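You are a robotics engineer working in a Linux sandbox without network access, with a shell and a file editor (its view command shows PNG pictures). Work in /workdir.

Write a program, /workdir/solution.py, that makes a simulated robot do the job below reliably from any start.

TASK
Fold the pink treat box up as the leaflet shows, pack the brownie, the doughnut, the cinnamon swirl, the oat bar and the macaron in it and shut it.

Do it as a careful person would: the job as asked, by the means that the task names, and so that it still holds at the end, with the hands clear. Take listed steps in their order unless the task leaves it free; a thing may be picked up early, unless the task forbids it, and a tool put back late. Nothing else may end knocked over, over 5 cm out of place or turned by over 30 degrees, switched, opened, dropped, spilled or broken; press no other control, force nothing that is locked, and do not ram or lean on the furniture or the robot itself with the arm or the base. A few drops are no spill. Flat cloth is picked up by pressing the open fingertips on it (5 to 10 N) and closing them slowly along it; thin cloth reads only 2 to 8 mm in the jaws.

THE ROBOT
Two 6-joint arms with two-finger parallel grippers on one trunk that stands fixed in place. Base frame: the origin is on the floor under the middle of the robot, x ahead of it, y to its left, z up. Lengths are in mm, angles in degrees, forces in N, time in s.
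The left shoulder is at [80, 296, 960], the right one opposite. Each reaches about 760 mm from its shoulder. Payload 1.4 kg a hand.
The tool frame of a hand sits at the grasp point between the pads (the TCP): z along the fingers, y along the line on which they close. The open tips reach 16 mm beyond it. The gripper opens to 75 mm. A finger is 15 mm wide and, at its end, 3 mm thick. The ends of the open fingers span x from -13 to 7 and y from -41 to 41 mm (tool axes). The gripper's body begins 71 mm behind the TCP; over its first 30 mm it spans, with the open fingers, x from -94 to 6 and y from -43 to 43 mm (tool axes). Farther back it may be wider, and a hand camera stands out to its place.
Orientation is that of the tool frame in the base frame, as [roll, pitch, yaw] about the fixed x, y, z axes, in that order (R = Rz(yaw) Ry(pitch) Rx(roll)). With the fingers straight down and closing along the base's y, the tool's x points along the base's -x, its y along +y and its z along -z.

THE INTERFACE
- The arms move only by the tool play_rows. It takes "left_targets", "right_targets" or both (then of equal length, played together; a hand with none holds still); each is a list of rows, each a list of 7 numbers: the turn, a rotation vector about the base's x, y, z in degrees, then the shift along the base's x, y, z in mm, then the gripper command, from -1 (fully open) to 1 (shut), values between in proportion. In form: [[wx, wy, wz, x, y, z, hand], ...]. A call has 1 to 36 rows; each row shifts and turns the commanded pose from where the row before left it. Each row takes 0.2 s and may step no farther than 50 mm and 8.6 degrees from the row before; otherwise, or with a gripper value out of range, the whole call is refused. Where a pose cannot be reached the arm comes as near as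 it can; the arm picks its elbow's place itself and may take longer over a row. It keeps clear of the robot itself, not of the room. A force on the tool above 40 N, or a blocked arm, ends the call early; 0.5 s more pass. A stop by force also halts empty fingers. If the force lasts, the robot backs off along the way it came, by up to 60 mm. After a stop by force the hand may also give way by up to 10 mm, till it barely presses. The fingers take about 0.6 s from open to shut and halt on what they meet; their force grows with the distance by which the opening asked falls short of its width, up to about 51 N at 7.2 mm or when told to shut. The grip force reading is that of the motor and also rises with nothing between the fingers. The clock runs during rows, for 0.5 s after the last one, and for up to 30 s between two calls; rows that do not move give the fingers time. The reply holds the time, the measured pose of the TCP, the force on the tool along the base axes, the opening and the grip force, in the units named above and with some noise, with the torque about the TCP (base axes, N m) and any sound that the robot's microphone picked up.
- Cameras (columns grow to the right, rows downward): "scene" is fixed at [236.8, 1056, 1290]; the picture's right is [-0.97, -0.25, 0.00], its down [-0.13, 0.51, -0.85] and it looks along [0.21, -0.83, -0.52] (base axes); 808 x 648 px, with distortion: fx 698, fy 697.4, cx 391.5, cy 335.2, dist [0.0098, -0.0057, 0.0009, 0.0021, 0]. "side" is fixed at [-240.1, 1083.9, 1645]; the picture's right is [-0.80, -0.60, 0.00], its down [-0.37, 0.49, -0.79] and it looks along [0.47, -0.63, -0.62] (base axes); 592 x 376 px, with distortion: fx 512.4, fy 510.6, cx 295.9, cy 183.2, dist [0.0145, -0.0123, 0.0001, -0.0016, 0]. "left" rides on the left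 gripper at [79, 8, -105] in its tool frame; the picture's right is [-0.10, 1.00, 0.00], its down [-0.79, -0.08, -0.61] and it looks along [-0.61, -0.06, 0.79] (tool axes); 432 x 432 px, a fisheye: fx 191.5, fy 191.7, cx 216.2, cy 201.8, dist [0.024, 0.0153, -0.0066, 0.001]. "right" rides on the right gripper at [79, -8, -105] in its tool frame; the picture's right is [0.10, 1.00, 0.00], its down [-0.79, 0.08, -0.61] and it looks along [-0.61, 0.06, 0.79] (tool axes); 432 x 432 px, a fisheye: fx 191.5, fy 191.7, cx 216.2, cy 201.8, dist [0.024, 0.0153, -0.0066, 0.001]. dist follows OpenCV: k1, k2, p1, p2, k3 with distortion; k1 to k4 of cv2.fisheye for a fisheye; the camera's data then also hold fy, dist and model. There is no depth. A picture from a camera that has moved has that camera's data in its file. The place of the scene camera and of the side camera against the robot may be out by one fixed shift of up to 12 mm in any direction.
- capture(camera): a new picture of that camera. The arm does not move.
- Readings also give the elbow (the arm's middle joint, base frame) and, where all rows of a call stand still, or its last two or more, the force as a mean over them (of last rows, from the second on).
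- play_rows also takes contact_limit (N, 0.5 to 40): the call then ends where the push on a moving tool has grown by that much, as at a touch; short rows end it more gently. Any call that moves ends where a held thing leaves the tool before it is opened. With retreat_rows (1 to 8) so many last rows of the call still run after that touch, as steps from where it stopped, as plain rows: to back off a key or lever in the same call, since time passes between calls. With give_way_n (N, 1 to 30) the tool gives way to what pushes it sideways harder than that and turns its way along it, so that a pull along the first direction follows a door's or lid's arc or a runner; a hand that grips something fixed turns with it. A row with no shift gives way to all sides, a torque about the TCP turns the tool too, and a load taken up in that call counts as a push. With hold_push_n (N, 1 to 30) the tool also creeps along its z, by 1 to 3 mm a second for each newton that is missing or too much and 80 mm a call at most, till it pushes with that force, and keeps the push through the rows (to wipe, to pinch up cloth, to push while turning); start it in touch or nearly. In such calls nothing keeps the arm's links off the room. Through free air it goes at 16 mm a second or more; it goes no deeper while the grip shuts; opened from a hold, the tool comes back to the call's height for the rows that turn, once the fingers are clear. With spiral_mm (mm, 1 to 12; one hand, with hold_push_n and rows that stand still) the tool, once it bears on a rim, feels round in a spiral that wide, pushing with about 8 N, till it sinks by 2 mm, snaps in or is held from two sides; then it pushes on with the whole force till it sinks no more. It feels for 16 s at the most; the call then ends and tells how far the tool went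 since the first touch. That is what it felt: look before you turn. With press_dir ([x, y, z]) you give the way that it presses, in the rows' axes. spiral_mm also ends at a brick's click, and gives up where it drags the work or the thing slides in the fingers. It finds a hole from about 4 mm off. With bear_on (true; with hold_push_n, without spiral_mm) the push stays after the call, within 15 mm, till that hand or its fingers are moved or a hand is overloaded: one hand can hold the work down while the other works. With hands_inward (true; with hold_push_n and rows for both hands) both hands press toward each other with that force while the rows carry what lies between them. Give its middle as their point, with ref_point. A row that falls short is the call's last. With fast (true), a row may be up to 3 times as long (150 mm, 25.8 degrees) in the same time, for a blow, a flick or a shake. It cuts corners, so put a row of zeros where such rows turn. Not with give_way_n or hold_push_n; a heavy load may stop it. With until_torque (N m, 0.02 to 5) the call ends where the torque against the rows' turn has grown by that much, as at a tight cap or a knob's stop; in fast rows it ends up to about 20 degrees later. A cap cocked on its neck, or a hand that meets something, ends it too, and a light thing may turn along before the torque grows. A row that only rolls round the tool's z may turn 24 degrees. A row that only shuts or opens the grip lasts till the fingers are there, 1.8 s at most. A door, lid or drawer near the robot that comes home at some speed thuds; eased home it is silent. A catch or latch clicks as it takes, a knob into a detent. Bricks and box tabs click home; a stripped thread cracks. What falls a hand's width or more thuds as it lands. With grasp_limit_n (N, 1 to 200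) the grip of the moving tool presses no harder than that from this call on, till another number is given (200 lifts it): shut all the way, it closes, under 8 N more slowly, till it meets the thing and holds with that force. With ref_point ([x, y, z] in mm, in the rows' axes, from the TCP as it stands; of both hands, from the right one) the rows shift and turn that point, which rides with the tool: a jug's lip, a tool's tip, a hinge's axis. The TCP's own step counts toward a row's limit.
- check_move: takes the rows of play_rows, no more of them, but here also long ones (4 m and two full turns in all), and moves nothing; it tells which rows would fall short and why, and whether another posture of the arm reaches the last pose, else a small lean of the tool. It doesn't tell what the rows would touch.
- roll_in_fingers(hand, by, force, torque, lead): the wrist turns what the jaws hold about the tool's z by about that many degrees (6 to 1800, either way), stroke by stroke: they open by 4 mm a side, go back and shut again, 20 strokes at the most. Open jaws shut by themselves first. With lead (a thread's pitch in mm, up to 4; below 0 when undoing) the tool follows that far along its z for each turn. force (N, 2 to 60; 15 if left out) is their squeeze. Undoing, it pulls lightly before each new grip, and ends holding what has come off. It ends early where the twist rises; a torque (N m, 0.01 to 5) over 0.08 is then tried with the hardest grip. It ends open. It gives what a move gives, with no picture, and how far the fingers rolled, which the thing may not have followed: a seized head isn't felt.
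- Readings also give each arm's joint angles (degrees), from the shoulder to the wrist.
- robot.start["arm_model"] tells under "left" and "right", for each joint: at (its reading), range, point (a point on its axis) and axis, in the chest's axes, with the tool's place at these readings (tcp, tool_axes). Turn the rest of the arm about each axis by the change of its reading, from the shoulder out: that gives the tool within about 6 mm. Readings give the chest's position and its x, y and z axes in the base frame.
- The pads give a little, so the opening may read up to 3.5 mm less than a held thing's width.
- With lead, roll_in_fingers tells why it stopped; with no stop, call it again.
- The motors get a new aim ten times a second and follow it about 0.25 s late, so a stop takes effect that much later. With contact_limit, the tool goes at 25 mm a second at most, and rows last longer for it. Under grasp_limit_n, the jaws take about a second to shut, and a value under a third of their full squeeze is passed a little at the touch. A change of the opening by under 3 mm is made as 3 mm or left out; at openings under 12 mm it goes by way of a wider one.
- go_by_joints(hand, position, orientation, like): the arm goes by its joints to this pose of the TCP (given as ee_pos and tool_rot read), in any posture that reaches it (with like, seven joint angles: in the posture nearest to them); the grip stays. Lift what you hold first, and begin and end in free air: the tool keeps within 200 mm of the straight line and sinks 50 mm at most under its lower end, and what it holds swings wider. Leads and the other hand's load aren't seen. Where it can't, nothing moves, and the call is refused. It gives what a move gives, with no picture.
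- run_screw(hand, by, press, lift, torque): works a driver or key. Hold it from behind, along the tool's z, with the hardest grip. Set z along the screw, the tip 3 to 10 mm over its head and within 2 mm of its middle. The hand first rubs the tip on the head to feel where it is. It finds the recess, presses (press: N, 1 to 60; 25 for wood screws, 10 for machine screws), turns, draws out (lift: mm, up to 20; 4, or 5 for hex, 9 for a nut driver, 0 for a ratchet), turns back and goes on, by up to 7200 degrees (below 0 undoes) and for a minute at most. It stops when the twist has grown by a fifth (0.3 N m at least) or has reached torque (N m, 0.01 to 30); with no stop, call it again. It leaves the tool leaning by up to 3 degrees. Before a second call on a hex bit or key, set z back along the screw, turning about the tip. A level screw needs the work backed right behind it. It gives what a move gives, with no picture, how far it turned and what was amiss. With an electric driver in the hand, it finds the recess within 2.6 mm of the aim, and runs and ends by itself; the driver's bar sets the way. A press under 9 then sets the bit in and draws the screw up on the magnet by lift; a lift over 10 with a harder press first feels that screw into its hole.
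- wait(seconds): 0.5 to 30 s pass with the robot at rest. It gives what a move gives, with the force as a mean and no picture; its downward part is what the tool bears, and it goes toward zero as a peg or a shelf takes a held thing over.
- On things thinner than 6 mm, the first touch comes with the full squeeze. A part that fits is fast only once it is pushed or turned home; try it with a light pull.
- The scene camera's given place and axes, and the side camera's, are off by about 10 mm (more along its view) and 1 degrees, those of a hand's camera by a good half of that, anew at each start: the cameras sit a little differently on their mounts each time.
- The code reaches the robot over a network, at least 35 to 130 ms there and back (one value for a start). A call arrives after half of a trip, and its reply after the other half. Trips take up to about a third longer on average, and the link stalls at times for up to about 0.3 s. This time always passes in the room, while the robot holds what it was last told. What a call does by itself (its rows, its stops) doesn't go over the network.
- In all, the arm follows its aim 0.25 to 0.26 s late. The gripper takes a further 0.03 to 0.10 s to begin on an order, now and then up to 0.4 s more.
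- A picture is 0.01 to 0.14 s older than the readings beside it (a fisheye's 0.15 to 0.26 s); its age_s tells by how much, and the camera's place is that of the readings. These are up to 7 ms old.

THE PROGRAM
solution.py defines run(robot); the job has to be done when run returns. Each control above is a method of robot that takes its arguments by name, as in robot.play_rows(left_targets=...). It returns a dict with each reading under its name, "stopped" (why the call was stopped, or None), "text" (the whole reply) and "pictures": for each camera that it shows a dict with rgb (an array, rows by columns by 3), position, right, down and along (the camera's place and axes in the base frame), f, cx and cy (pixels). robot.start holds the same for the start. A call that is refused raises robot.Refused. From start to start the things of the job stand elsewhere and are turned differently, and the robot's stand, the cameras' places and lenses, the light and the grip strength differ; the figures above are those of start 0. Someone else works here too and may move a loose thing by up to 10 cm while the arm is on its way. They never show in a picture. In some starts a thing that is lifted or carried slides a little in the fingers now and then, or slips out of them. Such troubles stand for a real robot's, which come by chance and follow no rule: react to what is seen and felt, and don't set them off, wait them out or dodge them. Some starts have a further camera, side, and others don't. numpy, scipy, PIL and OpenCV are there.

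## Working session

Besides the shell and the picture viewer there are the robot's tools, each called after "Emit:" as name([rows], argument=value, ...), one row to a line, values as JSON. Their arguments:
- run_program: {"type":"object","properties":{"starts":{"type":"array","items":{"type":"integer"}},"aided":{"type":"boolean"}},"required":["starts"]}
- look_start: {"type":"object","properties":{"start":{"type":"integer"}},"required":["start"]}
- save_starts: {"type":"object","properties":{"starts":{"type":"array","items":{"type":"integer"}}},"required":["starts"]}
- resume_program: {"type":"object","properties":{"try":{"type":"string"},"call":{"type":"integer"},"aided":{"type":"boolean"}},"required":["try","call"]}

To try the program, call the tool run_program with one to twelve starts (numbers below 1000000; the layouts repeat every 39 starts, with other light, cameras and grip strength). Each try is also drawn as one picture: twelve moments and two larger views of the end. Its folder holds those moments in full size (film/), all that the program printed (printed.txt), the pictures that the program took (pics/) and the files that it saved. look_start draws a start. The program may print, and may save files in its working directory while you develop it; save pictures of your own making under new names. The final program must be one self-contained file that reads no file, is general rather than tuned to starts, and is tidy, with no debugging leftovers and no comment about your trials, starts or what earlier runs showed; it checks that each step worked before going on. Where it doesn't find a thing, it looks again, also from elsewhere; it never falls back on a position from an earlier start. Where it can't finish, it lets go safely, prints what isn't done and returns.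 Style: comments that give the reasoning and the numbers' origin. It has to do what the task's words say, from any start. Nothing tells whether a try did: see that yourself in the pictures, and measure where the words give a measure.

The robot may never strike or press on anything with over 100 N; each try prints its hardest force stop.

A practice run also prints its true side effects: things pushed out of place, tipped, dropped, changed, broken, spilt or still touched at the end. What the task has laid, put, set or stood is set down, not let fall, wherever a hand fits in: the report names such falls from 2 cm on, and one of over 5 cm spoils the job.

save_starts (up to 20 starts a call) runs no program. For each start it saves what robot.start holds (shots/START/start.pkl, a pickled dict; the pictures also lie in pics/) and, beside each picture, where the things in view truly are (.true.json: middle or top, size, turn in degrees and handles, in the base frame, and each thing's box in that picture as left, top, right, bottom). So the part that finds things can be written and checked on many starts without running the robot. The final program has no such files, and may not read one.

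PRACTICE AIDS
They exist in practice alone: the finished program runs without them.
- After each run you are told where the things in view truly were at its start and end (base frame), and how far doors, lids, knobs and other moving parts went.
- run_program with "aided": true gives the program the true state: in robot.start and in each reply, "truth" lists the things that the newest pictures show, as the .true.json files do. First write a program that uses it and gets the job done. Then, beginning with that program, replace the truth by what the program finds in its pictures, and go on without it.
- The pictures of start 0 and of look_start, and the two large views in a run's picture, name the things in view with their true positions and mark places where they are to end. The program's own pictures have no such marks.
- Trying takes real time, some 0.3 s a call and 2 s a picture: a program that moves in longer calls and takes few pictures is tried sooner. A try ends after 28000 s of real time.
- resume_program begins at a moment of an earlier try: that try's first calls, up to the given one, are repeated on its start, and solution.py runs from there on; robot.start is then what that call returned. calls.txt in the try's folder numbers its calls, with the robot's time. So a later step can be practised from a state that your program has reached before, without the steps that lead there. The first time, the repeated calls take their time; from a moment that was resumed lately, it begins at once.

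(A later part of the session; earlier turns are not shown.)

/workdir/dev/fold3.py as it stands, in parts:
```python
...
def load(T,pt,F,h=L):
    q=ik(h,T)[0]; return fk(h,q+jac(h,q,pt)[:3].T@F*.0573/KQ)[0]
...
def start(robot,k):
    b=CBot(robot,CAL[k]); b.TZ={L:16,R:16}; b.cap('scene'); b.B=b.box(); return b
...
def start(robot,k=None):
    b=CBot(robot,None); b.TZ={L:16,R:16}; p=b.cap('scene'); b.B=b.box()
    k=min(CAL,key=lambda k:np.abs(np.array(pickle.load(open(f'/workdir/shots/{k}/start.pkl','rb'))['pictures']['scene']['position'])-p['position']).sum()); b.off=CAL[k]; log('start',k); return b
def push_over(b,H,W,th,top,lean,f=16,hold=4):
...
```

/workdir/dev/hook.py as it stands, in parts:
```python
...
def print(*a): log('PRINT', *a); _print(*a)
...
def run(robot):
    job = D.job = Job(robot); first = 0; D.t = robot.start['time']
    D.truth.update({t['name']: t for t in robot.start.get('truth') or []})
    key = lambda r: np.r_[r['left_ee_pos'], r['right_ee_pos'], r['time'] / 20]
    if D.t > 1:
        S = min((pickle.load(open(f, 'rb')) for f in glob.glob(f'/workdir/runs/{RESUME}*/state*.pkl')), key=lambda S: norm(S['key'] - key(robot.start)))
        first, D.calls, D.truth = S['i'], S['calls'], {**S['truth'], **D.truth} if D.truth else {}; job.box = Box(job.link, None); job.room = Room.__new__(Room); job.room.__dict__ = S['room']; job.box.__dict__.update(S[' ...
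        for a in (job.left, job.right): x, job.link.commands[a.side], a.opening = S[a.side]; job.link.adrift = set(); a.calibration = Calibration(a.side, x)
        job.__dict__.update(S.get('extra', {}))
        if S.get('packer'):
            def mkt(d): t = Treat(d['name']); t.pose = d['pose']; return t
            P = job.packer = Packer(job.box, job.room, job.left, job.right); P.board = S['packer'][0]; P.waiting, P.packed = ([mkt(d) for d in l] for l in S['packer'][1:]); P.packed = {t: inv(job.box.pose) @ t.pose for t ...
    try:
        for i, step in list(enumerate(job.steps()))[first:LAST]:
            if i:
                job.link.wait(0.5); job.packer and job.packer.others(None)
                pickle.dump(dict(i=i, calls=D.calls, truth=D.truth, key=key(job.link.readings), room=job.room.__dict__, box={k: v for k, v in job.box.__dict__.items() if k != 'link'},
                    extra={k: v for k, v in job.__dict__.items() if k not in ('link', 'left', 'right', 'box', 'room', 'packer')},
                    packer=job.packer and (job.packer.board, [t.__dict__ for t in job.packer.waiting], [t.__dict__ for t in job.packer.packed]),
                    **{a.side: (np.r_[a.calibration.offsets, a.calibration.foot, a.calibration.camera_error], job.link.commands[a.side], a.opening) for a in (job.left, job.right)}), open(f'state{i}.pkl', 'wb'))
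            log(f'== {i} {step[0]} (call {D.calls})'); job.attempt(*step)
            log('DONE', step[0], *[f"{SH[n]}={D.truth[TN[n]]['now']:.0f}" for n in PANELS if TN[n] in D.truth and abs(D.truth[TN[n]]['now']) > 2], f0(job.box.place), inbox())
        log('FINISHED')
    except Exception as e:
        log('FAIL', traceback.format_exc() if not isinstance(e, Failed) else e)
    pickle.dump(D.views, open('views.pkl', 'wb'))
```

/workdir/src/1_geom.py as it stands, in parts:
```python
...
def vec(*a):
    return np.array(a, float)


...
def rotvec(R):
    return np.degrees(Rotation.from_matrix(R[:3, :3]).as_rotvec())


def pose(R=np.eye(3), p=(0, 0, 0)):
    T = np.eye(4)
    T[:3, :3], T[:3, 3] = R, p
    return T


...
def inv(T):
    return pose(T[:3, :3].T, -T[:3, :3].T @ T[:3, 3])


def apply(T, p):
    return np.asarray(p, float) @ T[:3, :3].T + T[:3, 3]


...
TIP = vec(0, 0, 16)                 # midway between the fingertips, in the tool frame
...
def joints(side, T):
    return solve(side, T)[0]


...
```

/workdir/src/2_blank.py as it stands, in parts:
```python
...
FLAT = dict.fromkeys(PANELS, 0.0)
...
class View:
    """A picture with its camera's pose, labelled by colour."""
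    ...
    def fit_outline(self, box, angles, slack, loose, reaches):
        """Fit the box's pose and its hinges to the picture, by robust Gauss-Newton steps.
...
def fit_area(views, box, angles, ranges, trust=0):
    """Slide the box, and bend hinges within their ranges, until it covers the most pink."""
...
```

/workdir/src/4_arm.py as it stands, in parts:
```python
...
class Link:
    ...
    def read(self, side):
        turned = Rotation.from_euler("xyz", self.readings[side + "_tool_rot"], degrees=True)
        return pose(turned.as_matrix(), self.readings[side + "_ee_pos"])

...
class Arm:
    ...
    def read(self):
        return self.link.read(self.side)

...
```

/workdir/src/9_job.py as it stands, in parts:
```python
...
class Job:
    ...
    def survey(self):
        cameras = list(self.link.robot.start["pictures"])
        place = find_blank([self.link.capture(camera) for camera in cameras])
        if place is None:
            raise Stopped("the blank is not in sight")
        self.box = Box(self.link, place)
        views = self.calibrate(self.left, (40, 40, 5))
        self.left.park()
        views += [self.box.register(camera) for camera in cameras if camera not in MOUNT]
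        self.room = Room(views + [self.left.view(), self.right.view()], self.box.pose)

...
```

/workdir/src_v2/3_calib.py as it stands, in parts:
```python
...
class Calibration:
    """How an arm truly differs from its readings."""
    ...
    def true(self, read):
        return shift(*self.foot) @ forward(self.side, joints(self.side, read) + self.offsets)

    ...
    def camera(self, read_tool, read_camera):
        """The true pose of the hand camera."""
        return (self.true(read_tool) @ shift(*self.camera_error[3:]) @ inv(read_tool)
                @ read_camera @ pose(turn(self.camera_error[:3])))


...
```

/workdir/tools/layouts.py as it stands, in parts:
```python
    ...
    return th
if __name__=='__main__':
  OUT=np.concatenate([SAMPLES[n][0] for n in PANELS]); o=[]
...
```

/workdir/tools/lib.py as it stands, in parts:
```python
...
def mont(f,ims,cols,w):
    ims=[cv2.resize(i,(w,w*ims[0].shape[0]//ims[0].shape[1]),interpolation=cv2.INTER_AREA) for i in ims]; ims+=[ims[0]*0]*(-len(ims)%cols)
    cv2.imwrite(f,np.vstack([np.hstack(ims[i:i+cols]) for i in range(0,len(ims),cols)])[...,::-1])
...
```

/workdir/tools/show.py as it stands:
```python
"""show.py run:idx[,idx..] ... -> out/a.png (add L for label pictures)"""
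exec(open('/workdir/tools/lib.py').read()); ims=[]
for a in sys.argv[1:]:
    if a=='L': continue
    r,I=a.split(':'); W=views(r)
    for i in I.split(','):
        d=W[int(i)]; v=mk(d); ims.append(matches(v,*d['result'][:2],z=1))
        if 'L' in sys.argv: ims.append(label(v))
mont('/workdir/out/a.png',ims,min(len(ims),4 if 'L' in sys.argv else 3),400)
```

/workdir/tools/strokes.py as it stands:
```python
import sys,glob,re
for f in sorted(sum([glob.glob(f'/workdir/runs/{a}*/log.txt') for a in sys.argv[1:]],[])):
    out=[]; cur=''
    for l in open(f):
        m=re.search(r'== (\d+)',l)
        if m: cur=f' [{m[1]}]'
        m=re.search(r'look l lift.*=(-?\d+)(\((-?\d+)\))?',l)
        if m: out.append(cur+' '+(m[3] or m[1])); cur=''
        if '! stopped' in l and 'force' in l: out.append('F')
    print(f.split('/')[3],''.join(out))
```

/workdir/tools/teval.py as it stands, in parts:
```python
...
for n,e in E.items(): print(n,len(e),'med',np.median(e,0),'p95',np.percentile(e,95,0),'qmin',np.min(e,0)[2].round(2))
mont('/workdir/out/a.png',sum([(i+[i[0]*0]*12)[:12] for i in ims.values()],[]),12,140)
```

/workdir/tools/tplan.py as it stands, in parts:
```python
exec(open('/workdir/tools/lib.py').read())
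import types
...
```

Emit:
run_program(starts=[15,9,18,14,17,28], aided=true)

```text
start 15: the program ran to its end; ended at 1226 s after 692 calls; force stops 5, the hardest at 59 N; side effects: none; picture: runs/095_start15/film.png
truly, at the start (base frame, mm): pink treat box middle [401.0, 345.0, 741.0], turned 36.0 degrees; brownie middle [370.0, -119.0, 766.0], turned 13.0 degrees; pink treat box inside top [400.0, 346.0, 743.0], turned 36.0 degrees; doughnut middle [357.0, -35.0, 763.0], turned 9.0 degrees; cinnamon swirl middle [343.0, 49.0, 763.0], turned 49.0 degrees; oat bar middle [468.0, -80.0, 763.0], turned 96.0 degrees; macaron middle [449.0, 39.0, 764.0], turned 9.0 degrees; pink treat box left side middle [302.0, 272.0, 741.0], turned to 0.0 degrees (shut 90.0, open 0.0); pink treat box left back ear middle [240.0, 356.0, 741.0], turned to 0.0 degrees (shut 90.0, open 0.0); pink treat box left front ear middle [364.0, 187.0, 741.0], turned to -0.0 degrees (shut 90.0, open 0.0); pink treat box back wall middle [338.0, 430.0, 741.0], turned to -0.0 degrees (shut 90.0, open 0.0); pink treat box front wall middle [464.0, 260.0, 741.0], turned to -0.0 degrees (shut 90.0, open 0.0); pink treat box left lid wing middle [186.0, 447.0, 741.0], turned to 0.0 degrees (shut 90.0, open 0.0); pink treat box wall top middle [482.0, 235.0, 741.0], turned to -0.0 degrees (shut 90.0, open 0.0); pink treat box inner wall middle [499.0, 212.0, 741.0], turned to -0.0 degrees (shut 90.0, open 0.0); pink treat box lid middle [279.0, 511.0, 741.0], turned to -0.0 degrees (shut 90.0, open 0.0)
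truly, at the end (base frame, mm): pink treat box middle [381.0, 207.0, 741.0], turned -1.0 degrees; brownie middle [370.0, -118.0, 766.0], turned 13.0 degrees; pink treat box inside top [381.0, 209.0, 743.0], turned -1.0 degrees; doughnut middle [363.0, 203.0, 754.0], turned -68.0 degrees; cinnamon swirl middle [432.0, 246.0, 754.0], turned 4.0 degrees; oat bar middle [468.0, -79.0, 763.0], turned 96.0 degrees; macaron middle [382.0, 250.0, 755.0], turned 100.0 degrees; pink treat box lid flap middle [386.0, 472.0, 853.0], turned to 45.1 degrees (shut 90.0, open 0.0); pink treat box left lid wing middle [294.0, 395.0, 819.0], turned to 94.1 degrees (shut 90.0, open 0.0); pink treat box lid middle [385.0, 399.0, 799.0], turned to -0.5 degrees (shut 90.0, open 0.0); pink treat box right lid wing middle [473.0, 392.0, 819.0], turned to 99.1 degrees (shut 90.0, open 0.0); pink treat box left back ear middle [315.0, 285.0, 768.0], turned to 87.5 degrees (shut 90.0, open 0.0); pink treat box back wall middle [383.0, 310.0, 754.0], turned to 27.2 degrees (shut 90.0, open 0.0); pink treat box right back ear middle [450.0, 283.0, 768.0], turned to 87.7 degrees (shut 90.0, open 0.0); pink treat box left side middle [285.0, 208.0, 768.0], turned to 89.2 degrees (shut 90.0, open 0.0); pink treat box right side middle [478.0, 205.0, 768.0], turned to 89.3 degrees (shut 90.0, open 0.0)
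truly, parts that move: pink treat box left side turns from 90 (shut) to 0 (open) degrees: 0 at the start, 0 to 134.2 on the way, 89.2 at the end; pink treat box left back ear turns from 90 (shut) to 0 (open) degrees: 0 at the start, -0.1 to 153.2 on the way, 87.5 at the end; pink treat box left front ear turns from 90 (shut) to 0 (open) degrees: -0 at the start, -0.1 to 153.8 on the way, 89.6 at the end; pink treat box back wall turns from 90 (shut) to 0 (open) degrees: -0 at the start, -0.5 to 68 on the way, 27.2 at the end; pink treat box front wall turns from 90 (shut) to 0 (open) degrees: -0 at the start, -0.1 to 91.9 on the way, 89.5 at the end; pink treat box left lid wing turns from 90 (shut) to 0 (open) degrees: 0 at the start, 0 to 159 on the way, 94.1 at the end; pink treat box wall top turns from 90 (shut) to 0 (open) degrees: -0 at the start, -0.1 to 89.2 on the way, 87.8 at the end; pink treat box inner wall turns from 90 (shut) to 0 (open) degrees: -0 at the start, -0 to 126.1 on the way, 91.4 at the end
fold the left side: the left side does not come up
pack treat 4 of 5: the oat bar is not where it was
pack treat 4 of 5: the oat bar is not where it was
pack treat 4 of 5: the oat bar is not where it was
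pack treat 4 of 5: the oat bar is not where it was

start 9: the program ran to its end; ended at 568 s after 363 calls; force stops 5, the hardest at 66 N; side effects: treat box on the floor; picture: runs/095_start9/film.png
truly, at the start (base frame, mm): pink treat box middle [522.0, 224.0, 741.0], turned -35.0 degrees; brownie middle [401.0, -80.0, 766.0], turned -85.0 degrees; pink treat box inside top [523.0, 225.0, 743.0], turned -35.0 degrees; doughnut middle [486.0, -79.0, 763.0], turned -89.0 degrees; cinnamon swirl middle [571.0, -78.0, 763.0], turned -49.0 degrees; oat bar middle [426.0, -183.0, 763.0], turned -2.0 degrees; macaron middle [546.0, -181.0, 764.0], turned -89.0 degrees; pink treat box left front ear middle [361.0, 207.0, 741.0], turned to -0.0 degrees (shut 90.0, open 0.0); pink treat box inner wall middle [428.0, 88.0, 741.0], turned to -0.0 degrees (shut 90.0, open 0.0); pink treat box wall top middle [445.0, 112.0, 741.0], turned to -0.0 degrees (shut 90.0, open 0.0); pink treat box front wall middle [462.0, 136.0, 741.0], turned to -0.0 degrees (shut 90.0, open 0.0); pink treat box left side middle [420.0, 293.0, 741.0], turned to 0.0 degrees (shut 90.0, open 0.0); pink treat box right front ear middle [563.0, 67.0, 741.0], turned to -0.0 degrees (shut 90.0, open 0.0); serving board middle [485.0, -134.0, 746.0], turned -89.0 degrees; pink treat box left back ear middle [480.0, 380.0, 741.0], turned to 0.0 degrees (shut 90.0, open 0.0); pink treat box right side middle [623.0, 154.0, 741.0], turned to 0.0 degrees (shut 90.0, open 0.0)
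truly, at the end (base frame, mm): pink treat box middle [546.0, 513.0, 2.0], turned 149.0 degrees; brownie middle [401.0, -80.0, 766.0], turned -85.0 degrees; doughnut middle [486.0, -79.0, 763.0], turned -89.0 degrees; cinnamon swirl middle [571.0, -78.0, 763.0], turned -49.0 degrees; oat bar middle [426.0, -183.0, 763.0], turned -2.0 degrees; macaron middle [546.0, -181.0, 764.0], turned -89.0 degrees; serving board middle [485.0, -134.0, 746.0], turned -89.0 degrees
truly, parts that move: pink treat box left front ear turns from 90 (shut) to 0 (open) degrees: -0 at the start, -0.4 to 115.5 on the way, 54.1 at the end; pink treat box inner wall turns from 90 (shut) to 0 (open) degrees: -0 at the start, -0 to 56.9 on the way, 21 at the end; pink treat box wall top turns from 90 (shut) to 0 (open) degrees: -0 at the start, -1.1 to 6.7 on the way, -1.1 at the end; pink treat box front wall turns from 90 (shut) to 0 (open) degrees: -0 at the start, -0.6 to 0.6 on the way, -0.6 at the end; pink treat box left side turns from 90 (shut) to 0 (open) degrees: 0 at the start, -0.1 to 133.5 on the way, 90.1 at the end; pink treat box right front ear turns from 90 (shut) to 0 (open) degrees: -0 at the start, -0.6 to 152.8 on the way, 88.1 at the end; pink treat box left back ear turns from 90 (shut) to 0 (open) degrees: 0 at the start, -0.1 to 0 on the way, -0 at the end; pink treat box right side turns from 90 (shut) to 0 (open) degrees: 0 at the start, 0 to 134.6 on the way, 79.1 at the end
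fold the left side: the left side does not come up
fold the left front ear: the box does not look as it should

start 18: the program ran to its end; ended at 1278 s after 717 calls; force stops 5, the hardest at 50 N; side effects: none; picture: runs/095_start18/film.png
truly, at the start (base frame, mm): pink treat box middle [505.0, 288.0, 741.0], turned 33.0 degrees; brownie middle [454.0, 19.0, 766.0], turned -87.0 degrees; pink treat box inside top [505.0, 289.0, 743.0], turned 33.0 degrees; doughnut middle [539.0, 17.0, 763.0], turned -91.0 degrees; cinnamon swirl middle [624.0, 15.0, 763.0], turned -51.0 degrees; oat bar middle [475.0, -85.0, 763.0], turned -4.0 degrees; macaron middle [595.0, -87.0, 764.0], turned -91.0 degrees; pink treat box left side middle [403.0, 220.0, 741.0], turned to 0.0 degrees (shut 90.0, open 0.0); pink treat box left back ear middle [345.0, 308.0, 741.0], turned to 0.0 degrees (shut 90.0, open 0.0); pink treat box left front ear middle [461.0, 132.0, 741.0], turned to -0.0 degrees (shut 90.0, open 0.0); pink treat box left lid wing middle [296.0, 401.0, 741.0], turned to 0.0 degrees (shut 90.0, open 0.0); pink treat box back wall middle [447.0, 376.0, 741.0], turned to -0.0 degrees (shut 90.0, open 0.0); pink treat box front wall middle [564.0, 199.0, 741.0], turned to -0.0 degrees (shut 90.0, open 0.0); pink treat box wall top middle [580.0, 174.0, 741.0], turned to -0.0 degrees (shut 90.0, open 0.0); pink treat box inner wall middle [596.0, 150.0, 741.0], turned to -0.0 degrees (shut 90.0, open 0.0); pink treat box lid middle [392.0, 460.0, 741.0], turned to -0.0 degrees (shut 90.0, open 0.0)
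truly, at the end (base frame, mm): pink treat box middle [396.0, 150.0, 741.0], turned -1.0 degrees; brownie middle [350.0, 133.0, 757.0], turned -91.0 degrees; pink treat box inside top [396.0, 152.0, 743.0], turned -1.0 degrees; doughnut middle [346.0, 189.0, 754.0], turned -73.0 degrees; cinnamon swirl middle [449.0, 187.0, 754.0], turned -7.0 degrees; oat bar middle [437.0, 129.0, 754.0], turned -1.0 degrees; macaron middle [396.0, 198.0, 755.0], turned -32.0 degrees; pink treat box left back ear middle [330.0, 227.0, 768.0], turned to 89.5 degrees (shut 90.0, open 0.0); pink treat box back wall middle [397.0, 230.0, 768.0], turned to 87.7 degrees (shut 90.0, open 0.0); pink treat box right back ear middle [465.0, 225.0, 768.0], turned to 89.5 degrees (shut 90.0, open 0.0); pink treat box lid middle [396.0, 157.0, 794.0], turned to 92.9 degrees (shut 90.0, open 0.0); pink treat box left lid wing middle [305.0, 156.0, 773.0], turned to 92.7 degrees (shut 90.0, open 0.0); pink treat box left side middle [299.0, 152.0, 768.0], turned to 89.5 degrees (shut 90.0, open 0.0); pink treat box right lid wing middle [486.0, 152.0, 773.0], turned to 93.8 degrees (shut 90.0, open 0.0); pink treat box right side middle [492.0, 148.0, 768.0], turned to 89.7 degrees (shut 90.0, open 0.0); pink treat box wall top middle [394.0, 74.0, 795.0], turned to 88.8 degrees (shut 90.0, open 0.0)
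truly, parts that move: pink treat box left side turns from 90 (shut) to 0 (open) degrees: 0 at the start, 0 to 133.5 on the way, 89.5 at the end; pink treat box left back ear turns from 90 (shut) to 0 (open) degrees: 0 at the start, -0.1 to 154.6 on the way, 89.5 at the end; pink treat box left front ear turns from 90 (shut) to 0 (open) degrees: -0 at the start, -0.1 to 152.9 on the way, 89.6 at the end; pink treat box left lid wing turns from 90 (shut) to 0 (open) degrees: 0 at the start, 0 to 157.4 on the way, 92.7 at the end; pink treat box back wall turns from 90 (shut) to 0 (open) degrees: -0 at the start, -0.6 to 90.5 on the way, 87.7 at the end; pink treat box front wall turns from 90 (shut) to 0 (open) degrees: -0 at the start, -0.1 to 92.3 on the way, 89.5 at the end; pink treat box wall top turns from 90 (shut) to 0 (open) degrees: -0 at the start, -0.1 to 93.9 on the way, 88.8 at the end; pink treat box inner wall turns from 90 (shut) to 0 (open) degrees: -0 at the start, -0 to 124.6 on the way, 90.5 at the end
fold the left side: the left side does not come up

start 14: the program ran to its end; ended at 1197 s after 661 calls; force stops 1, the hardest at 40 N; side effects: none; picture: runs/095_start14/film.png
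truly, at the start (base frame, mm): pink treat box middle [338.0, 264.0, 741.0], turned -8.0 degrees; brownie middle [413.0, -172.0, 766.0], turned 81.0 degrees; pink treat box inside top [338.0, 265.0, 743.0], turned -8.0 degrees; doughnut middle [331.0, -152.0, 763.0], turned 77.0 degrees; cinnamon swirl middle [248.0, -132.0, 763.0], turned 117.0 degrees; oat bar middle [414.0, -66.0, 763.0], turned 164.0 degrees; macaron middle [298.0, -38.0, 764.0], turned 77.0 degrees; serving board middle [345.0, -99.0, 746.0], turned 77.0 degrees; pink treat box wall top middle [319.0, 129.0, 741.0], turned to -0.0 degrees (shut 90.0, open 0.0); pink treat box inner wall middle [315.0, 100.0, 741.0], turned to -0.0 degrees (shut 90.0, open 0.0); pink treat box front wall middle [323.0, 159.0, 741.0], turned to -0.0 degrees (shut 90.0, open 0.0); pink treat box left front ear middle [201.0, 177.0, 741.0], turned to -0.0 degrees (shut 90.0, open 0.0); pink treat box right front ear middle [445.0, 143.0, 741.0], turned to -0.0 degrees (shut 90.0, open 0.0); pink treat box left side middle [216.0, 281.0, 741.0], turned to 0.0 degrees (shut 90.0, open 0.0); pink treat box right side middle [460.0, 247.0, 741.0], turned to 0.0 degrees (shut 90.0, open 0.0); box leaflet middle [621.0, 137.0, 873.0], turned -88.0 degrees
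truly, at the end (base frame, mm): pink treat box middle [380.0, 115.0, 741.0], turned -1.0 degrees; brownie middle [413.0, -172.0, 766.0], turned 81.0 degrees; pink treat box inside top [380.0, 117.0, 743.0], turned -1.0 degrees; doughnut middle [330.0, -158.0, 763.0], turned 77.0 degrees; cinnamon swirl middle [435.0, 155.0, 754.0], turned 56.0 degrees; oat bar middle [414.0, -66.0, 763.0], turned 164.0 degrees; macaron middle [379.0, 159.0, 755.0], turned 164.0 degrees; pink treat box lid flap middle [383.0, 382.0, 851.0], turned to 44.8 degrees (shut 90.0, open 0.0); pink treat box left lid wing middle [291.0, 303.0, 817.0], turned to 93.8 degrees (shut 90.0, open 0.0); pink treat box lid middle [382.0, 308.0, 798.0], turned to -0.7 degrees (shut 90.0, open 0.0); pink treat box right lid wing middle [472.0, 301.0, 817.0], turned to 94.9 degrees (shut 90.0, open 0.0); pink treat box back wall middle [381.0, 218.0, 753.0], turned to 26.6 degrees (shut 90.0, open 0.0); pink treat box left back ear middle [313.0, 193.0, 768.0], turned to 87.3 degrees (shut 90.0, open 0.0); pink treat box right back ear middle [449.0, 192.0, 768.0], turned to 85.8 degrees (shut 90.0, open 0.0); serving board middle [345.0, -99.0, 746.0], turned 77.0 degrees; pink treat box left side middle [283.0, 116.0, 768.0], turned to 89.2 degrees (shut 90.0, open 0.0)
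truly, parts that move: pink treat box wall top turns from 90 (shut) to 0 (open) degrees: -0 at the start, -0.1 to 89.9 on the way, 88.4 at the end; pink treat box inner wall turns from 90 (shut) to 0 (open) degrees: -0 at the start, -0 to 125.9 on the way, 90.9 at the end; pink treat box front wall turns from 90 (shut) to 0 (open) degrees: -0 at the start, -0.1 to 90.6 on the way, 89.5 at the end; pink treat box left front ear turns from 90 (shut) to 0 (open) degrees: -0 at the start, -0.8 to 150.9 on the way, 89.6 at the end; pink treat box right front ear turns from 90 (shut) to 0 (open) degrees: -0 at the start, -0.8 to 153.8 on the way, 89.6 at the end; pink treat box left side turns from 90 (shut) to 0 (open) degrees: 0 at the start, 0 to 134.9 on the way, 89.2 at the end; pink treat box right side turns from 90 (shut) to 0 (open) degrees: 0 at the start, 0 to 134.8 on the way, 89.3 at the end; pink treat box back wall turns from 90 (shut) to 0 (open) degrees: -0 at the start, -0.5 to 67.3 on the way, 26.6 at the end
pack treat 3 of 5: right arm: row 5 (row 5: the arm would meet the robot's body; short by 15.0 mm and 0.0 degrees)
pack treat 3 of 5: right arm: row 5 (row 5: the arm would meet the robot's body; short by 14.0 mm and 0.0 degrees)
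pack treat 3 of 5: right arm: row 4 (row 4: the arm would meet the robot's body; short by 4.0 mm and 0.0 degrees)
pack treat 3 of 5: right arm: row 4 (row 4: the arm would meet the robot's body; short by 4.0 mm and 0.0 degrees)

start 17: the program ran to its end; ended at 137 s after 96 calls; force stops 0; side effects: none; picture: runs/095_start17/film.png
truly, at the start (base frame, mm): pink treat box middle [428.0, 274.0, 741.0], turned -22.0 degrees; brownie middle [621.0, -5.0, 766.0], turned 132.0 degrees; pink treat box inside top [429.0, 275.0, 743.0], turned -22.0 degrees; doughnut middle [555.0, -57.0, 763.0], turned 128.0 degrees; cinnamon swirl middle [487.0, -110.0, 763.0], turned 168.0 degrees; oat bar middle [539.0, 62.0, 763.0], turned -145.0 degrees; macaron middle [445.0, -12.0, 764.0], turned 128.0 degrees; pink treat box front wall middle [389.0, 175.0, 741.0], turned to -0.0 degrees (shut 90.0, open 0.0); pink treat box wall top middle [378.0, 148.0, 741.0], turned to -0.0 degrees (shut 90.0, open 0.0); pink treat box left front ear middle [275.0, 222.0, 741.0], turned to -0.0 degrees (shut 90.0, open 0.0); pink treat box inner wall middle [367.0, 120.0, 741.0], turned to -0.0 degrees (shut 90.0, open 0.0); pink treat box left side middle [314.0, 319.0, 741.0], turned to 0.0 degrees (shut 90.0, open 0.0); pink treat box right front ear middle [503.0, 130.0, 741.0], turned to -0.0 degrees (shut 90.0, open 0.0); pink treat box right side middle [543.0, 228.0, 741.0], turned to 0.0 degrees (shut 90.0, open 0.0); pink treat box back wall middle [467.0, 372.0, 741.0], turned to -0.0 degrees (shut 90.0, open 0.0); pink treat box left back ear middle [353.0, 417.0, 741.0], turned to 0.0 degrees (shut 90.0, open 0.0)
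truly, at the end (base frame, mm): pink treat box middle [428.0, 274.0, 741.0], turned -22.0 degrees; brownie middle [621.0, -5.0, 766.0], turned 132.0 degrees; pink treat box inside top [429.0, 275.0, 743.0], turned -22.0 degrees; doughnut middle [555.0, -57.0, 763.0], turned 128.0 degrees; cinnamon swirl middle [487.0, -110.0, 763.0], turned 168.0 degrees; oat bar middle [539.0, 62.0, 763.0], turned -145.0 degrees; macaron middle [445.0, -12.0, 764.0], turned 128.0 degrees; pink treat box left back ear middle [353.0, 417.0, 741.0], turned to 0.0 degrees (shut 90.0, open 0.0); pink treat box left lid wing middle [402.0, 510.0, 741.0], turned to 0.0 degrees (shut 90.0, open 0.0); pink treat box left side middle [314.0, 319.0, 741.0], turned to 0.0 degrees (shut 90.0, open 0.0); pink treat box back wall middle [467.0, 372.0, 741.0], turned to -0.0 degrees (shut 90.0, open 0.0); pink treat box lid middle [505.0, 465.0, 741.0], turned to 0.0 degrees (shut 90.0, open 0.0); pink treat box left front ear middle [275.0, 222.0, 741.0], turned to -0.0 degrees (shut 90.0, open 0.0); pink treat box lid flap middle [540.0, 554.0, 741.0], turned to 0.0 degrees (shut 90.0, open 0.0); pink treat box front wall middle [389.0, 175.0, 741.0], turned to -0.0 degrees (shut 90.0, open 0.0); pink treat box right back ear middle [581.0, 325.0, 741.0], turned to 0.0 degrees (shut 90.0, open 0.0)
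truly, parts that move: pink treat box front wall turns from 90 (shut) to 0 (open) degrees: -0 at the start, -0 to -0 on the way, -0 at the end; pink treat box wall top turns from 90 (shut) to 0 (open) degrees: -0 at the start, -0 to -0 on the way, -0 at the end; pink treat box left front ear turns from 90 (shut) to 0 (open) degrees: -0 at the start, -0 to -0 on the way, -0 at the end; pink treat box inner wall turns from 90 (shut) to 0 (open) degrees: -0 at the start, -0 to -0 on the way, -0 at the end; pink treat box left side turns from 90 (shut) to 0 (open) degrees: 0 at the start, 0 to 0 on the way, 0 at the end; pink treat box right front ear turns from 90 (shut) to 0 (open) degrees: -0 at the start, -0 to -0 on the way, -0 at the end; pink treat box right side turns from 90 (shut) to 0 (open) degrees: 0 at the start, 0 to 0 on the way, 0 at the end; pink treat box back wall turns from 90 (shut) to 0 (open) degrees: -0 at the start, -0 to -0 on the way, -0 at the end
fold the right side: the box is out of reach
fold the right side: the box is out of reach
fold the right side: the box is out of reach
fold the right side: the box is out of reach

start 28: the program ran to its end; ended at 1171 s after 640 calls; force stops 2, the hardest at 40 N; side effects: none; picture: runs/095_start28/film.png
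truly, at the start (base frame, mm): pink treat box middle [431.0, 120.0, 741.0], turned -28.0 degrees; brownie middle [613.0, -231.0, 766.0], turned 119.0 degrees; pink treat box inside top [432.0, 121.0, 743.0], turned -28.0 degrees; doughnut middle [537.0, -267.0, 763.0], turned 115.0 degrees; cinnamon swirl middle [460.0, -304.0, 763.0], turned 155.0 degrees; oat bar middle [548.0, -148.0, 763.0], turned -158.0 degrees; macaron middle [440.0, -199.0, 764.0], turned 115.0 degrees; pink treat box left front ear middle [273.0, 85.0, 741.0], turned to -0.0 degrees (shut 90.0, open 0.0); pink treat box front wall middle [381.0, 26.0, 741.0], turned to -0.0 degrees (shut 90.0, open 0.0); pink treat box left side middle [322.0, 178.0, 741.0], turned to 0.0 degrees (shut 90.0, open 0.0); pink treat box wall top middle [367.0, 0.0, 741.0], turned to -0.0 degrees (shut 90.0, open 0.0); pink treat box inner wall middle [353.0, -26.0, 741.0], turned to -0.0 degrees (shut 90.0, open 0.0); serving board middle [515.0, -217.0, 746.0], turned 115.0 degrees; pink treat box left back ear middle [372.0, 270.0, 741.0], turned to 0.0 degrees (shut 90.0, open 0.0); pink treat box back wall middle [481.0, 213.0, 741.0], turned to -0.0 degrees (shut 90.0, open 0.0); pink treat box right front ear middle [490.0, -31.0, 741.0], turned to -0.0 degrees (shut 90.0, open 0.0)
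truly, at the end (base frame, mm): pink treat box middle [383.0, 83.0, 741.0], turned -2.0 degrees; brownie middle [338.0, 67.0, 757.0], turned 178.0 degrees; pink treat box inside top [383.0, 85.0, 743.0], turned -2.0 degrees; doughnut middle [333.0, 125.0, 754.0], turned 131.0 degrees; cinnamon swirl middle [439.0, 122.0, 754.0], turned 169.0 degrees; oat bar middle [418.0, 64.0, 754.0], turned 178.0 degrees; macaron middle [384.0, 132.0, 755.0], turned -175.0 degrees; pink treat box left back ear middle [318.0, 161.0, 768.0], turned to 89.5 degrees (shut 90.0, open 0.0); pink treat box back wall middle [385.0, 164.0, 768.0], turned to 87.7 degrees (shut 90.0, open 0.0); serving board middle [515.0, -217.0, 746.0], turned 115.0 degrees; pink treat box right back ear middle [453.0, 158.0, 768.0], turned to 89.5 degrees (shut 90.0, open 0.0); pink treat box lid middle [383.0, 91.0, 793.0], turned to 93.1 degrees (shut 90.0, open 0.0); pink treat box left lid wing middle [293.0, 90.0, 773.0], turned to 95.6 degrees (shut 90.0, open 0.0); pink treat box left side middle [286.0, 86.0, 768.0], turned to 89.4 degrees (shut 90.0, open 0.0); red t-shirt middle [523.0, 740.0, 742.0], its own corners (two of the hem, then the upper outer ends) [[289.0, 577.0, 742.0], [294.0, 910.0, 742.0], [642.0, 990.0, 743.0], [634.0, 485.0, 743.0]], the middle of its top edge [726.0, 736.0, 742.0], 100% lying open; pink treat box right lid wing middle [473.0, 85.0, 773.0], turned to 97.3 degrees (shut 90.0, open 0.0)
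truly, parts that move: pink treat box left front ear turns from 90 (shut) to 0 (open) degrees: -0 at the start, -0.4 to 153.2 on the way, 89.6 at the end; pink treat box front wall turns from 90 (shut) to 0 (open) degrees: -0 at the start, -0.1 to 91.6 on the way, 89.5 at the end; pink treat box left side turns from 90 (shut) to 0 (open) degrees: 0 at the start, 0 to 134.3 on the way, 89.4 at the end; pink treat box wall top turns from 90 (shut) to 0 (open) degrees: -0 at the start, -0.1 to 90.9 on the way, 88.4 at the end; pink treat box inner wall turns from 90 (shut) to 0 (open) degrees: -0 at the start, -0 to 125.9 on the way, 90.8 at the end; pink treat box left back ear turns from 90 (shut) to 0 (open) degrees: 0 at the start, -0.3 to 154.3 on the way, 89.5 at the end; pink treat box back wall turns from 90 (shut) to 0 (open) degrees: -0 at the start, -1.1 to 90.5 on the way, 87.7 at the end; pink treat box right front ear turns from 90 (shut) to 0 (open) degrees: -0 at the start, -0.5 to 153 on the way, 89.6 at the end
```

```bash
cd /workdir; for s in 15 9 18 14 28; do python3 tools/strokes.py 095_start$s; done; tools/lg 095_start18 3 "stroke\+(8|16|18|24)|PRINT|bring\+19" | cut -c1-125 | head -16; tools/lg 095_start15 3 "stroke\+(8|16|18|24)|PRINT" | cut -c1-125 | head -12
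```

```text
095_start15  [1] 13 30 [3] 13 [4] 9 23 [11] 13 30 [12] 16 35 [13] 14 31
095_start9  [1] 14 31 [3] 14 [4] 9 26
095_start18  [1] 10 27 [3] 12 [4] 7 22 [11] 14 30 [12] 15 32 [13] 12 28
095_start14  [1] 20 37 [3] 13 30 [4] 8 23 [11] 13 29 [12] 17 35 [13] 14 30
095_start28  [1] 17 48 [3] 12 28 [4] 8 24 [11] 12 30 [12] 14 31 [13] 13 30
## 095_start18
216 m l stroke+8 p-113,0,3 e-1,0,0 F-2,0,1 g63.4/0 | 463,280,1
217 m l stroke+16 p-106,3,0 e-20,-5,-1 F-5,1,12 g63.7/2 | 474,282,2
218 m l stroke+16 p-107,3,-0 e-21,-10,3 F-5,2,24 g63.7/1 | 474,282,2
219 m l stroke+16 p-107,3,-1 e-21,-11,4 F-5,1,25 g63.4/1 | 474,282,2
221 m l stroke+18 p-113,2,-3 e-10,-11,7 F-7,5,29 g52.5/14 | 474,282,2
223 m l stroke+24 p-110,2,6 e-38,-9,15 F-6,2,23 g52.1/11 | 474,282,2 LS=19
225 m l stroke+24 p-106,2,13 e-59,-8,36 F-7,2,24 g49.8/13 | 474,282,2 LS=35
234 m l stroke+8 p-113,1,3 e-1,1,1 F-2,-0,1 g64.0/0 | 477,282,2
236 m l stroke+16 p-105,5,1 e-19,-3,-0 F-5,0,12 g64.4/1 | 488,285,2
236 m l stroke+16 p-106,4,-1 e-20,-9,3 F-3,4,25 g64.0/0 | 488,285,2
237 m l stroke+16 p-106,4,-1 e-20,-9,4 F-3,4,29 g64.0/1 | 488,285,2
239 m l stroke+18 p-111,4,-2 e-9,-9,8 F-6,4,30 g54.1/16 | 489,285,2
242 m l stroke+24 p-110,4,6 e-36,-7,13 F-7,1,20 g49.5/14 | 489,284,2 LS=29
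244 m l stroke+24 p-107,4,12 e-58,-7,34 F-6,2,24 g48.5/16 | 489,284,2 LS=45
246 m l stroke+24 p-111,3,22 e-71,-4,58 F2,0,0 g41.9/0 | 487,283,2 LS=23
## 095_start15
203 m l stroke+8 p-113,-1,3 e-1,-1,-0 F-1,-0,2 g63.3/0 | 427,321,1
205 m l stroke+16 p-104,-4,1 e-18,4,-1 F-6,-0,10 g63.7/2 | 441,323,2
206 m l stroke+16 p-104,-4,-0 e-19,9,2 F-5,-2,26 g63.3/1 | 441,323,2
206 m l stroke+16 p-104,-4,-0 e-19,9,2 F-2,-4,27 g63.3/0 | 441,323,2
208 m l stroke+18 p-109,-4,-2 e-11,9,6 F-8,-3,29 g53.9/11 | 441,323,2
211 m l stroke+24 p-106,-4,7 e-39,8,14 F-6,-3,23 g53.2/16 | 441,323,2 LS=20
213 m l stroke+24 p-103,-3,13 e-58,7,34 F-3,-2,22 g49.3/14 | 443,323,2 LS=35
222 m l stroke+8 p-112,-1,3 e-0,-1,0 F-1,-0,1 g63.7/0 | 446,324,3
224 m l stroke+16 p-104,-4,1 e-18,4,-0 F-4,-1,12 g63.7/1 | 458,326,4
225 m l stroke+16 p-105,-4,0 e-19,10,3 F-4,-2,26 g63.7/0 | 458,326,4
226 m l stroke+16 p-105,-4,0 e-19,10,3 F-4,-1,27 g63.7/1 | 458,326,4
```

```bash
cd /workdir && tools/lg 095_start9 5 | cut -c1-135 | tail -7;  tools/lg 095_start9 6 | cut -c1-135 | head -12; tools/lg 095_start17 1 | cut -c1-135 | head -5
```

```text
513 m l fold_ear+21 p99,-129,30 e-1,0,0 F-3,1,1 g2.4/32 | 384,191,-1 RS=83
514 m l fold_ear+21 p99,-129,30 e-1,0,0 F-3,1,2 g2.4/32 | 384,191,-1
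519 m l fold_ear+23 p75,-27,31 e-6,5,7 F-4,2,7 g2.4/32 | 386,193,-2 RFE=153
520 m l fold_ear+24 p75,-27,31 e-6,5,7 F-3,1,8 g2.4/33 | 386,193,-2
528 m l fold_ear+26 p51,-77,87 e-1,0,-2 F-1,1,-1 g30.3/0 | 389,193,-2 RS=79 RFE=88
528 look l fold_ear+28 #58 d4 n165 a0.97 z2.2 err 10.0,-3.8,0.3 RFE=85(88) RS=78(79)
528 DONE fold the right front ear RS=79 LS=78 RFE=88 IW=26 399,189,-2 
## 095_start9
530 == 6 fold the left front ear (call 339)
535 look l fold_ear+18 #59 d5 n127 a0.97 z1.9 err 7.6,-2.1,-0.4
536 look l fold_ear+18 #60 d2 n127 a0.99 z1.8 err 6.2,-2.8,-0.0
538 m l fold_ear+20 p-100,-113,29 e-1,-0,-0 F-2,1,1 g13.3/0 | 389,193,-2
539 m l fold_ear+21 p-99,-113,30 e1,-0,1 F-0,0,1 g2.0/49 | 388,193,-2 LS=84
540 m l fold_ear+21 p-99,-113,30 e0,-1,0 F0,-1,3 g2.4/33 | 388,193,-2
544 m l fold_ear+23 p-85,-41,29 e4,-6,2 F1,-2,3 g2.4/33 | 316,237,37 z744 LS=90 LFE=115
545 m l fold_ear+24 p-85,-41,29 e3,-6,2 F1,-2,1 g2.4/33 | 316,237,37 z744
554 ! heard : thud
554 m l fold_ear+26 p-69,-76,86 e-0,1,-1 F2,0,-1 g30.3/0 | 234,153,88 LFE=54 IW=21
554 look l fold_ear+28 #62 d-1 n17 a0.71 z0.0 err -321.0,-434.1,-72.4 LFE=85(54) LS=80(90)
## 095_start17
46 == 1 fold the right side (call 35)
52 look l stroke+7 #0 d1 n195 a0.99 z-0.0 err 18.4,-7.3,0.4
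53 look l stroke+7 #1 d29 n112 a0.98 z0.3 err 5.9,19.4,0.2
55 look l stroke+7 #2 d54 n125 a0.98 z6.7 err 50.0,-11.6,0.6
```

```bash
cd /workdir && ls tools; tools/lg 095_start17 0 | head -5; ls runs/095_start17/pics | grep png | head -18 | tr '\n' ' '; python3 - <<'E'
exec(open('/workdir/tools/lib.py').read())
import glob,pickle
for r in sorted(glob.glob('runs/09[45]*')):
    S=pickle.load(open(r+'/state1.pkl','rb')); print(r[5:],' '.join('%.1f'%v for v in S['left'][0]))
fs=sorted(glob.glob('runs/095_start17/pics/*_left.png'))[1:9]
mont('out/a.png',[cv2.imread(f)[...,::-1] for f in fs],4,300)
print(open(fs[0].replace('.png','.json')).read()[:700])
E
```

```text
build.py
chk.py
ed.py
fitbody.py
fitguard.py
kq.py
last.sh
layouts.py
lg
lg.sh
lib.py
mont.py
show.py
strokes.py
table.py
tang.py
teval.py
tfit.py
tlabel.py
top.py
tplan.py
tv.py
## 095_start17
0 == 0 find the blank (call 0)
45 DONE find the blank 446,268,-22 
000_left.png 000_right.png 000_scene.png 000_side.png 001_scene.png 002_right.png 003_left.png 004_side.png 008_left.png 012_left.png 016_left.png 020_left.png 024_left.png 028_left.png 031_left.png 035_left.png 038_scene.png 039_side.png 094_start0 0.2 -0.3 0.2 -0.1 -0.3 -5.6 -0.1 0.6 -0.3 -0.4 -0.1 -0.1 -1.0 -2.2 6.2
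094_start14 0.0 -0.3 0.1 -1.6 -0.3 1.4 -0.5 0.5 0.6 0.1 0.1 -0.3 -3.6 -3.7 -2.4
094_start15 0.0 -0.7 0.2 -1.4 -1.1 0.8 -0.5 0.4 -2.1 -0.3 -0.1 -0.5 -1.8 -4.8 -1.2
094_start16 0.3 -0.2 0.5 2.0 -0.6 1.4 -0.4 0.5 -1.1 -0.1 0.4 0.0 3.1 2.5 -6.4
094_start18 -0.1 -0.7 0.4 -1.2 0.1 -1.2 0.1 0.7 -2.7 -0.5 0.6 -0.0 -3.4 -0.5 10.1
094_start28 -0.3 -0.3 0.6 -0.8 2.3 -3.6 0.0 -0.7 1.0 0.2 0.3 -0.4 0.5 6.6 -1.3
094_start38 0.1 -0.2 0.3 -1.3 -0.9 4.4 0.1 0.2 0.5 -0.8 0.5 0.1 -1.9 -0.2 -2.6
094_start9 0.0 -0.1 0.1 -2.5 -0.5 0.9 -0.5 0.4 2.5 0.1 0.2 0.1 7.7 -4.1 -0.2
095_start14 0.0 -0.2 0.2 -1.7 -0.3 1.4 -0.5 0.5 1.3 0.1 0.1 -0.3 -3.6 -3.7 -2.5
095_start15 0.0 -0.6 0.3 -1.4 -1.1 0.7 -0.5 0.4 -2.5 -0.3 -0.2 -0.5 -1.3 -4.4 -1.9
095_start17 -0.2 -0.4 0.2 -4.6 -1.0 -3.1 -1.4 0.2 1.7 -0.4 0.1 -0.2 -7.7 -0.6 -0.0
095_start18 -0.1 -0.8 0.5 -1.2 0.1 -1.2 0.1 0.7 -3.5 -0.5 0.6 -0.0 -3.2 -0.4 9.8
095_start28 -0.3 -0.3 0.7 -0.9 2.3 -3.7 0.0 -0.7 1.2 0.2 0.2 -0.4 0.8 6.8 -1.4
095_start9 0.0 -0.1 0.1 -2.5 -0.5 0.9 -0.5 0.4 2.4 0.1 0.2 0.1 7.8 -4.1 -0.3
{"position": [261.1, 207.3, 1058.3], "right": [0.1024, 0.9947, -0.0021], "down": [0.7912, -0.0801, 0.6063], "along": [0.6029, -0.0638, -0.7952], "f": 191.5, "cx": 216.2, "cy": 201.8, "fy": 191.7, "dist": [0.024, 0.0153, -0.0066, 0.001], "model": "fisheye", "age_s": 0.185}
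```

View /workdir/out/a.png

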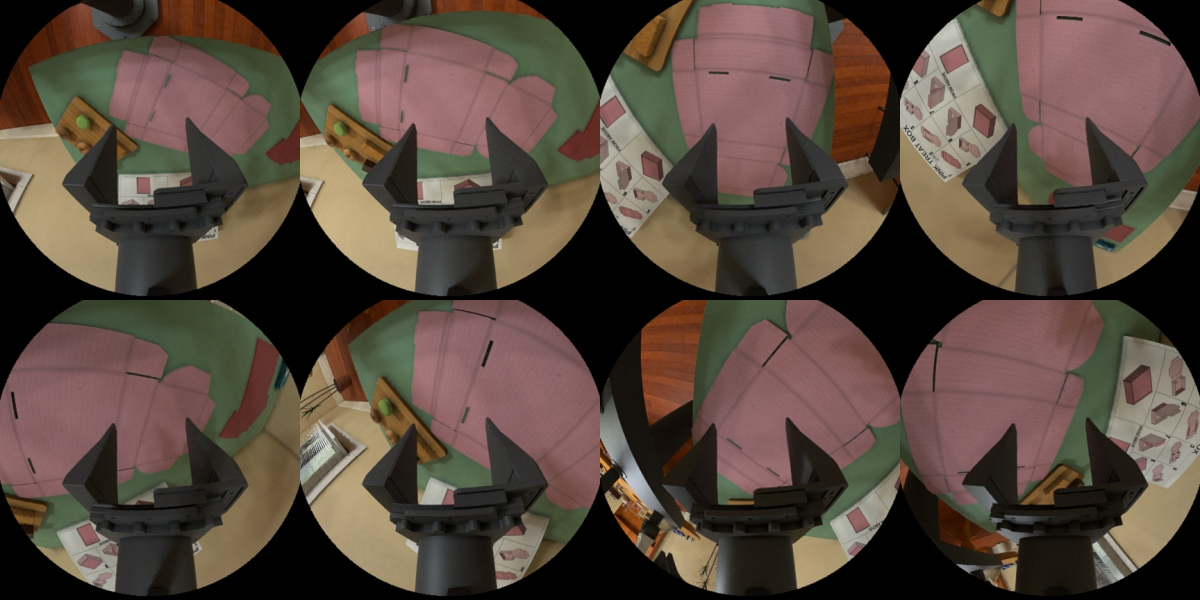

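```bash
cd /workdir && awk '$1>=45 && $1<=72' runs/095_start17/log.txt | cut -c1-150; python3 tools/show.py 095_start17:0,1,2
```

```text
45   t l park+4 p-181,114,210 e-0,1,0 F-0,1,-0 g75.0/0 | 428,274,-22
45 DONE find the blank 446,268,-22 
46 == 1 fold the right side (call 35)
52   t l stroke+7 p123,-1,81 e-1,-1,1 F-4,-1,-0 g64.0/0 | 428,274,-22
52   look l stroke+7 #0 d1 n195 a0.99 z-0.0 err 18.4,-7.3,0.4
53   t l stroke+7 p118,-2,24 e-5,-2,-4 F4,2,-1 g64.0/0 | 428,274,-22
53   look l stroke+7 #1 d29 n112 a0.98 z0.3 err 5.9,19.4,0.2
55   t l stroke+7 p123,1,80 e-1,1,-0 F-3,-1,0 g64.0/0 | 428,274,-22
55   look l stroke+7 #2 d54 n125 a0.98 z6.7 err 50.0,-11.6,0.6
55 PRINT fold the right side: the box is out of reach
57   m r withdraw+9 p-50,-461,245 e0,-0,-0 F0,1,2 g75.0/0 | 428,274,-22
59   m l withdraw+7 p71,13,83 e-0,0,-2 F0,1,-1 g75.0/0 | 428,274,-22
60   m l withdraw+8 p71,13,148 e-0,-1,-4 F0,-0,-1 g75.0/0 | 428,274,-22
62   m l withdraw+9 p44,76,144 e-2,-2,-4 F1,0,-1 g75.0/0 | 428,274,-22
64   t r park+4 p77,-682,190 e1,-0,0 F-0,-0,0 g75.0/0 | 428,274,-22
70   t l park+4 p-211,108,210 e1,0,-0 F2,1,1 g75.0/0 | 428,274,-22
```

View /workdir/out/a.png

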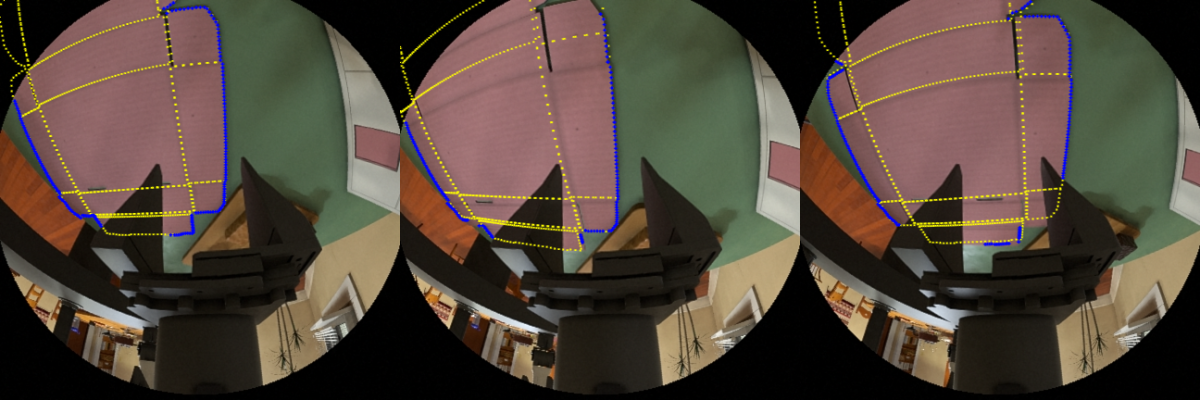

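```bash
cd /workdir && cat > tools/tcal.py <<'E'
exec(open('/workdir/tools/lib.py').read())
import glob,json
def pic(f): d=json.load(open(f.replace('.png','.json'))); d['rgb']=cv2.imread(f)[...,::-1].copy(); return d
def shots_of(r):
    k=int(r.split('start')[1]); st=pickle.load(open(f'/workdir/shots/{k}/start.pkl','rb'))
    T0=pose(Rotation.from_euler('xyz',st['left_tool_rot'],degrees=True).as_matrix(),st['left_ee_pos']); C=inv(T0)@View(st['pictures']['left']).pose
    V=[View(pic(f)) for f in sorted(glob.glob(f'/workdir/runs/{r}/pics/*_left.png'))[2:]]
    return [(v,v.pose@inv(C)) for v in V]
if __name__=='__main__':
  for r in sys.argv[1:]:
    S=pickle.load(open(f'/workdir/runs/{r}/state1.pkl','rb')); cal=Calibration('left',S['left'][0]); B=S['box']['pose']; print(r)
    for v,t in shots_of(r)[:12]:
        v.pose=cal.camera(t,v.pose); near=fit_area([v],B,FLAT,{})[0]
        seen,_,n=v.fit_outline(near,FLAT,4*vec(1,1,1,5,5,5),{},(20,14,9,5,3,3))
        E=B@inv(seen); T=cal.true(t)
        print(joints('left',t).round(),n,'rot',rotvec(E).round(1),'tip',(apply(E@T,TIP)-apply(T,TIP)).round())
E
python3 tools/tcal.py 095_start17
```

```text
095_start17
[ 1. 22. 95. 63.  0.  5.] 342 rot [-0.3  0.  -0.1] tip [-0.  2. -0.]
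[ -3.  22. 105.  54.  -0. -79.] 269 rot [-0.1  0.   0. ] tip [0. 0. 0.]
[  8.  17. 128.   6.  -5. -70.] 188 rot [-0.1  0.5  0.4] tip [-0. -2. -1.]
[ -2.  34. 101.  45.  30.   2.] 252 rot [-0.4  0.  -0.3] tip [-1. -0. -1.]
[ -1.  38.  93.  51. -30.   3.] 179 rot [0.2 0.  0.1] tip [ 0. -0. -1.]
[-2. 40. 87. 74.  0. 71.] 173 rot [ 0.1 -0.3 -0.1] tip [ 3.  1. -0.]
[ -1.  23. 117.  15.  -1.  87.] 235 rot [-0.   0.2  0.2] tip [-1.  0. -0.]
[ -7.  34. 101.  45.  -0.  82.] 179 rot [ 0.1 -0.1 -0. ] tip [ 0. -1.  1.]
[25. 14. 92. 78.  1. 28.] 321 rot [-0.4  0.2 -0.2] tip [ 0.  2. -2.]
[-14.  60.  48.  77.   1. 101.] 195 rot [ 0.1  0.1 -0. ] tip [-0.  1. -0.]
[-14.  76.  31.  86.   1. 101.] 167 rot [-0.9 -4.3 -0. ] tip [20. -3. 21.]
[-11.  54.  60.  71.   1. 103.] 190 rot [ 0.9  3.5 -0.1] tip [-21.   5. -18.]
```

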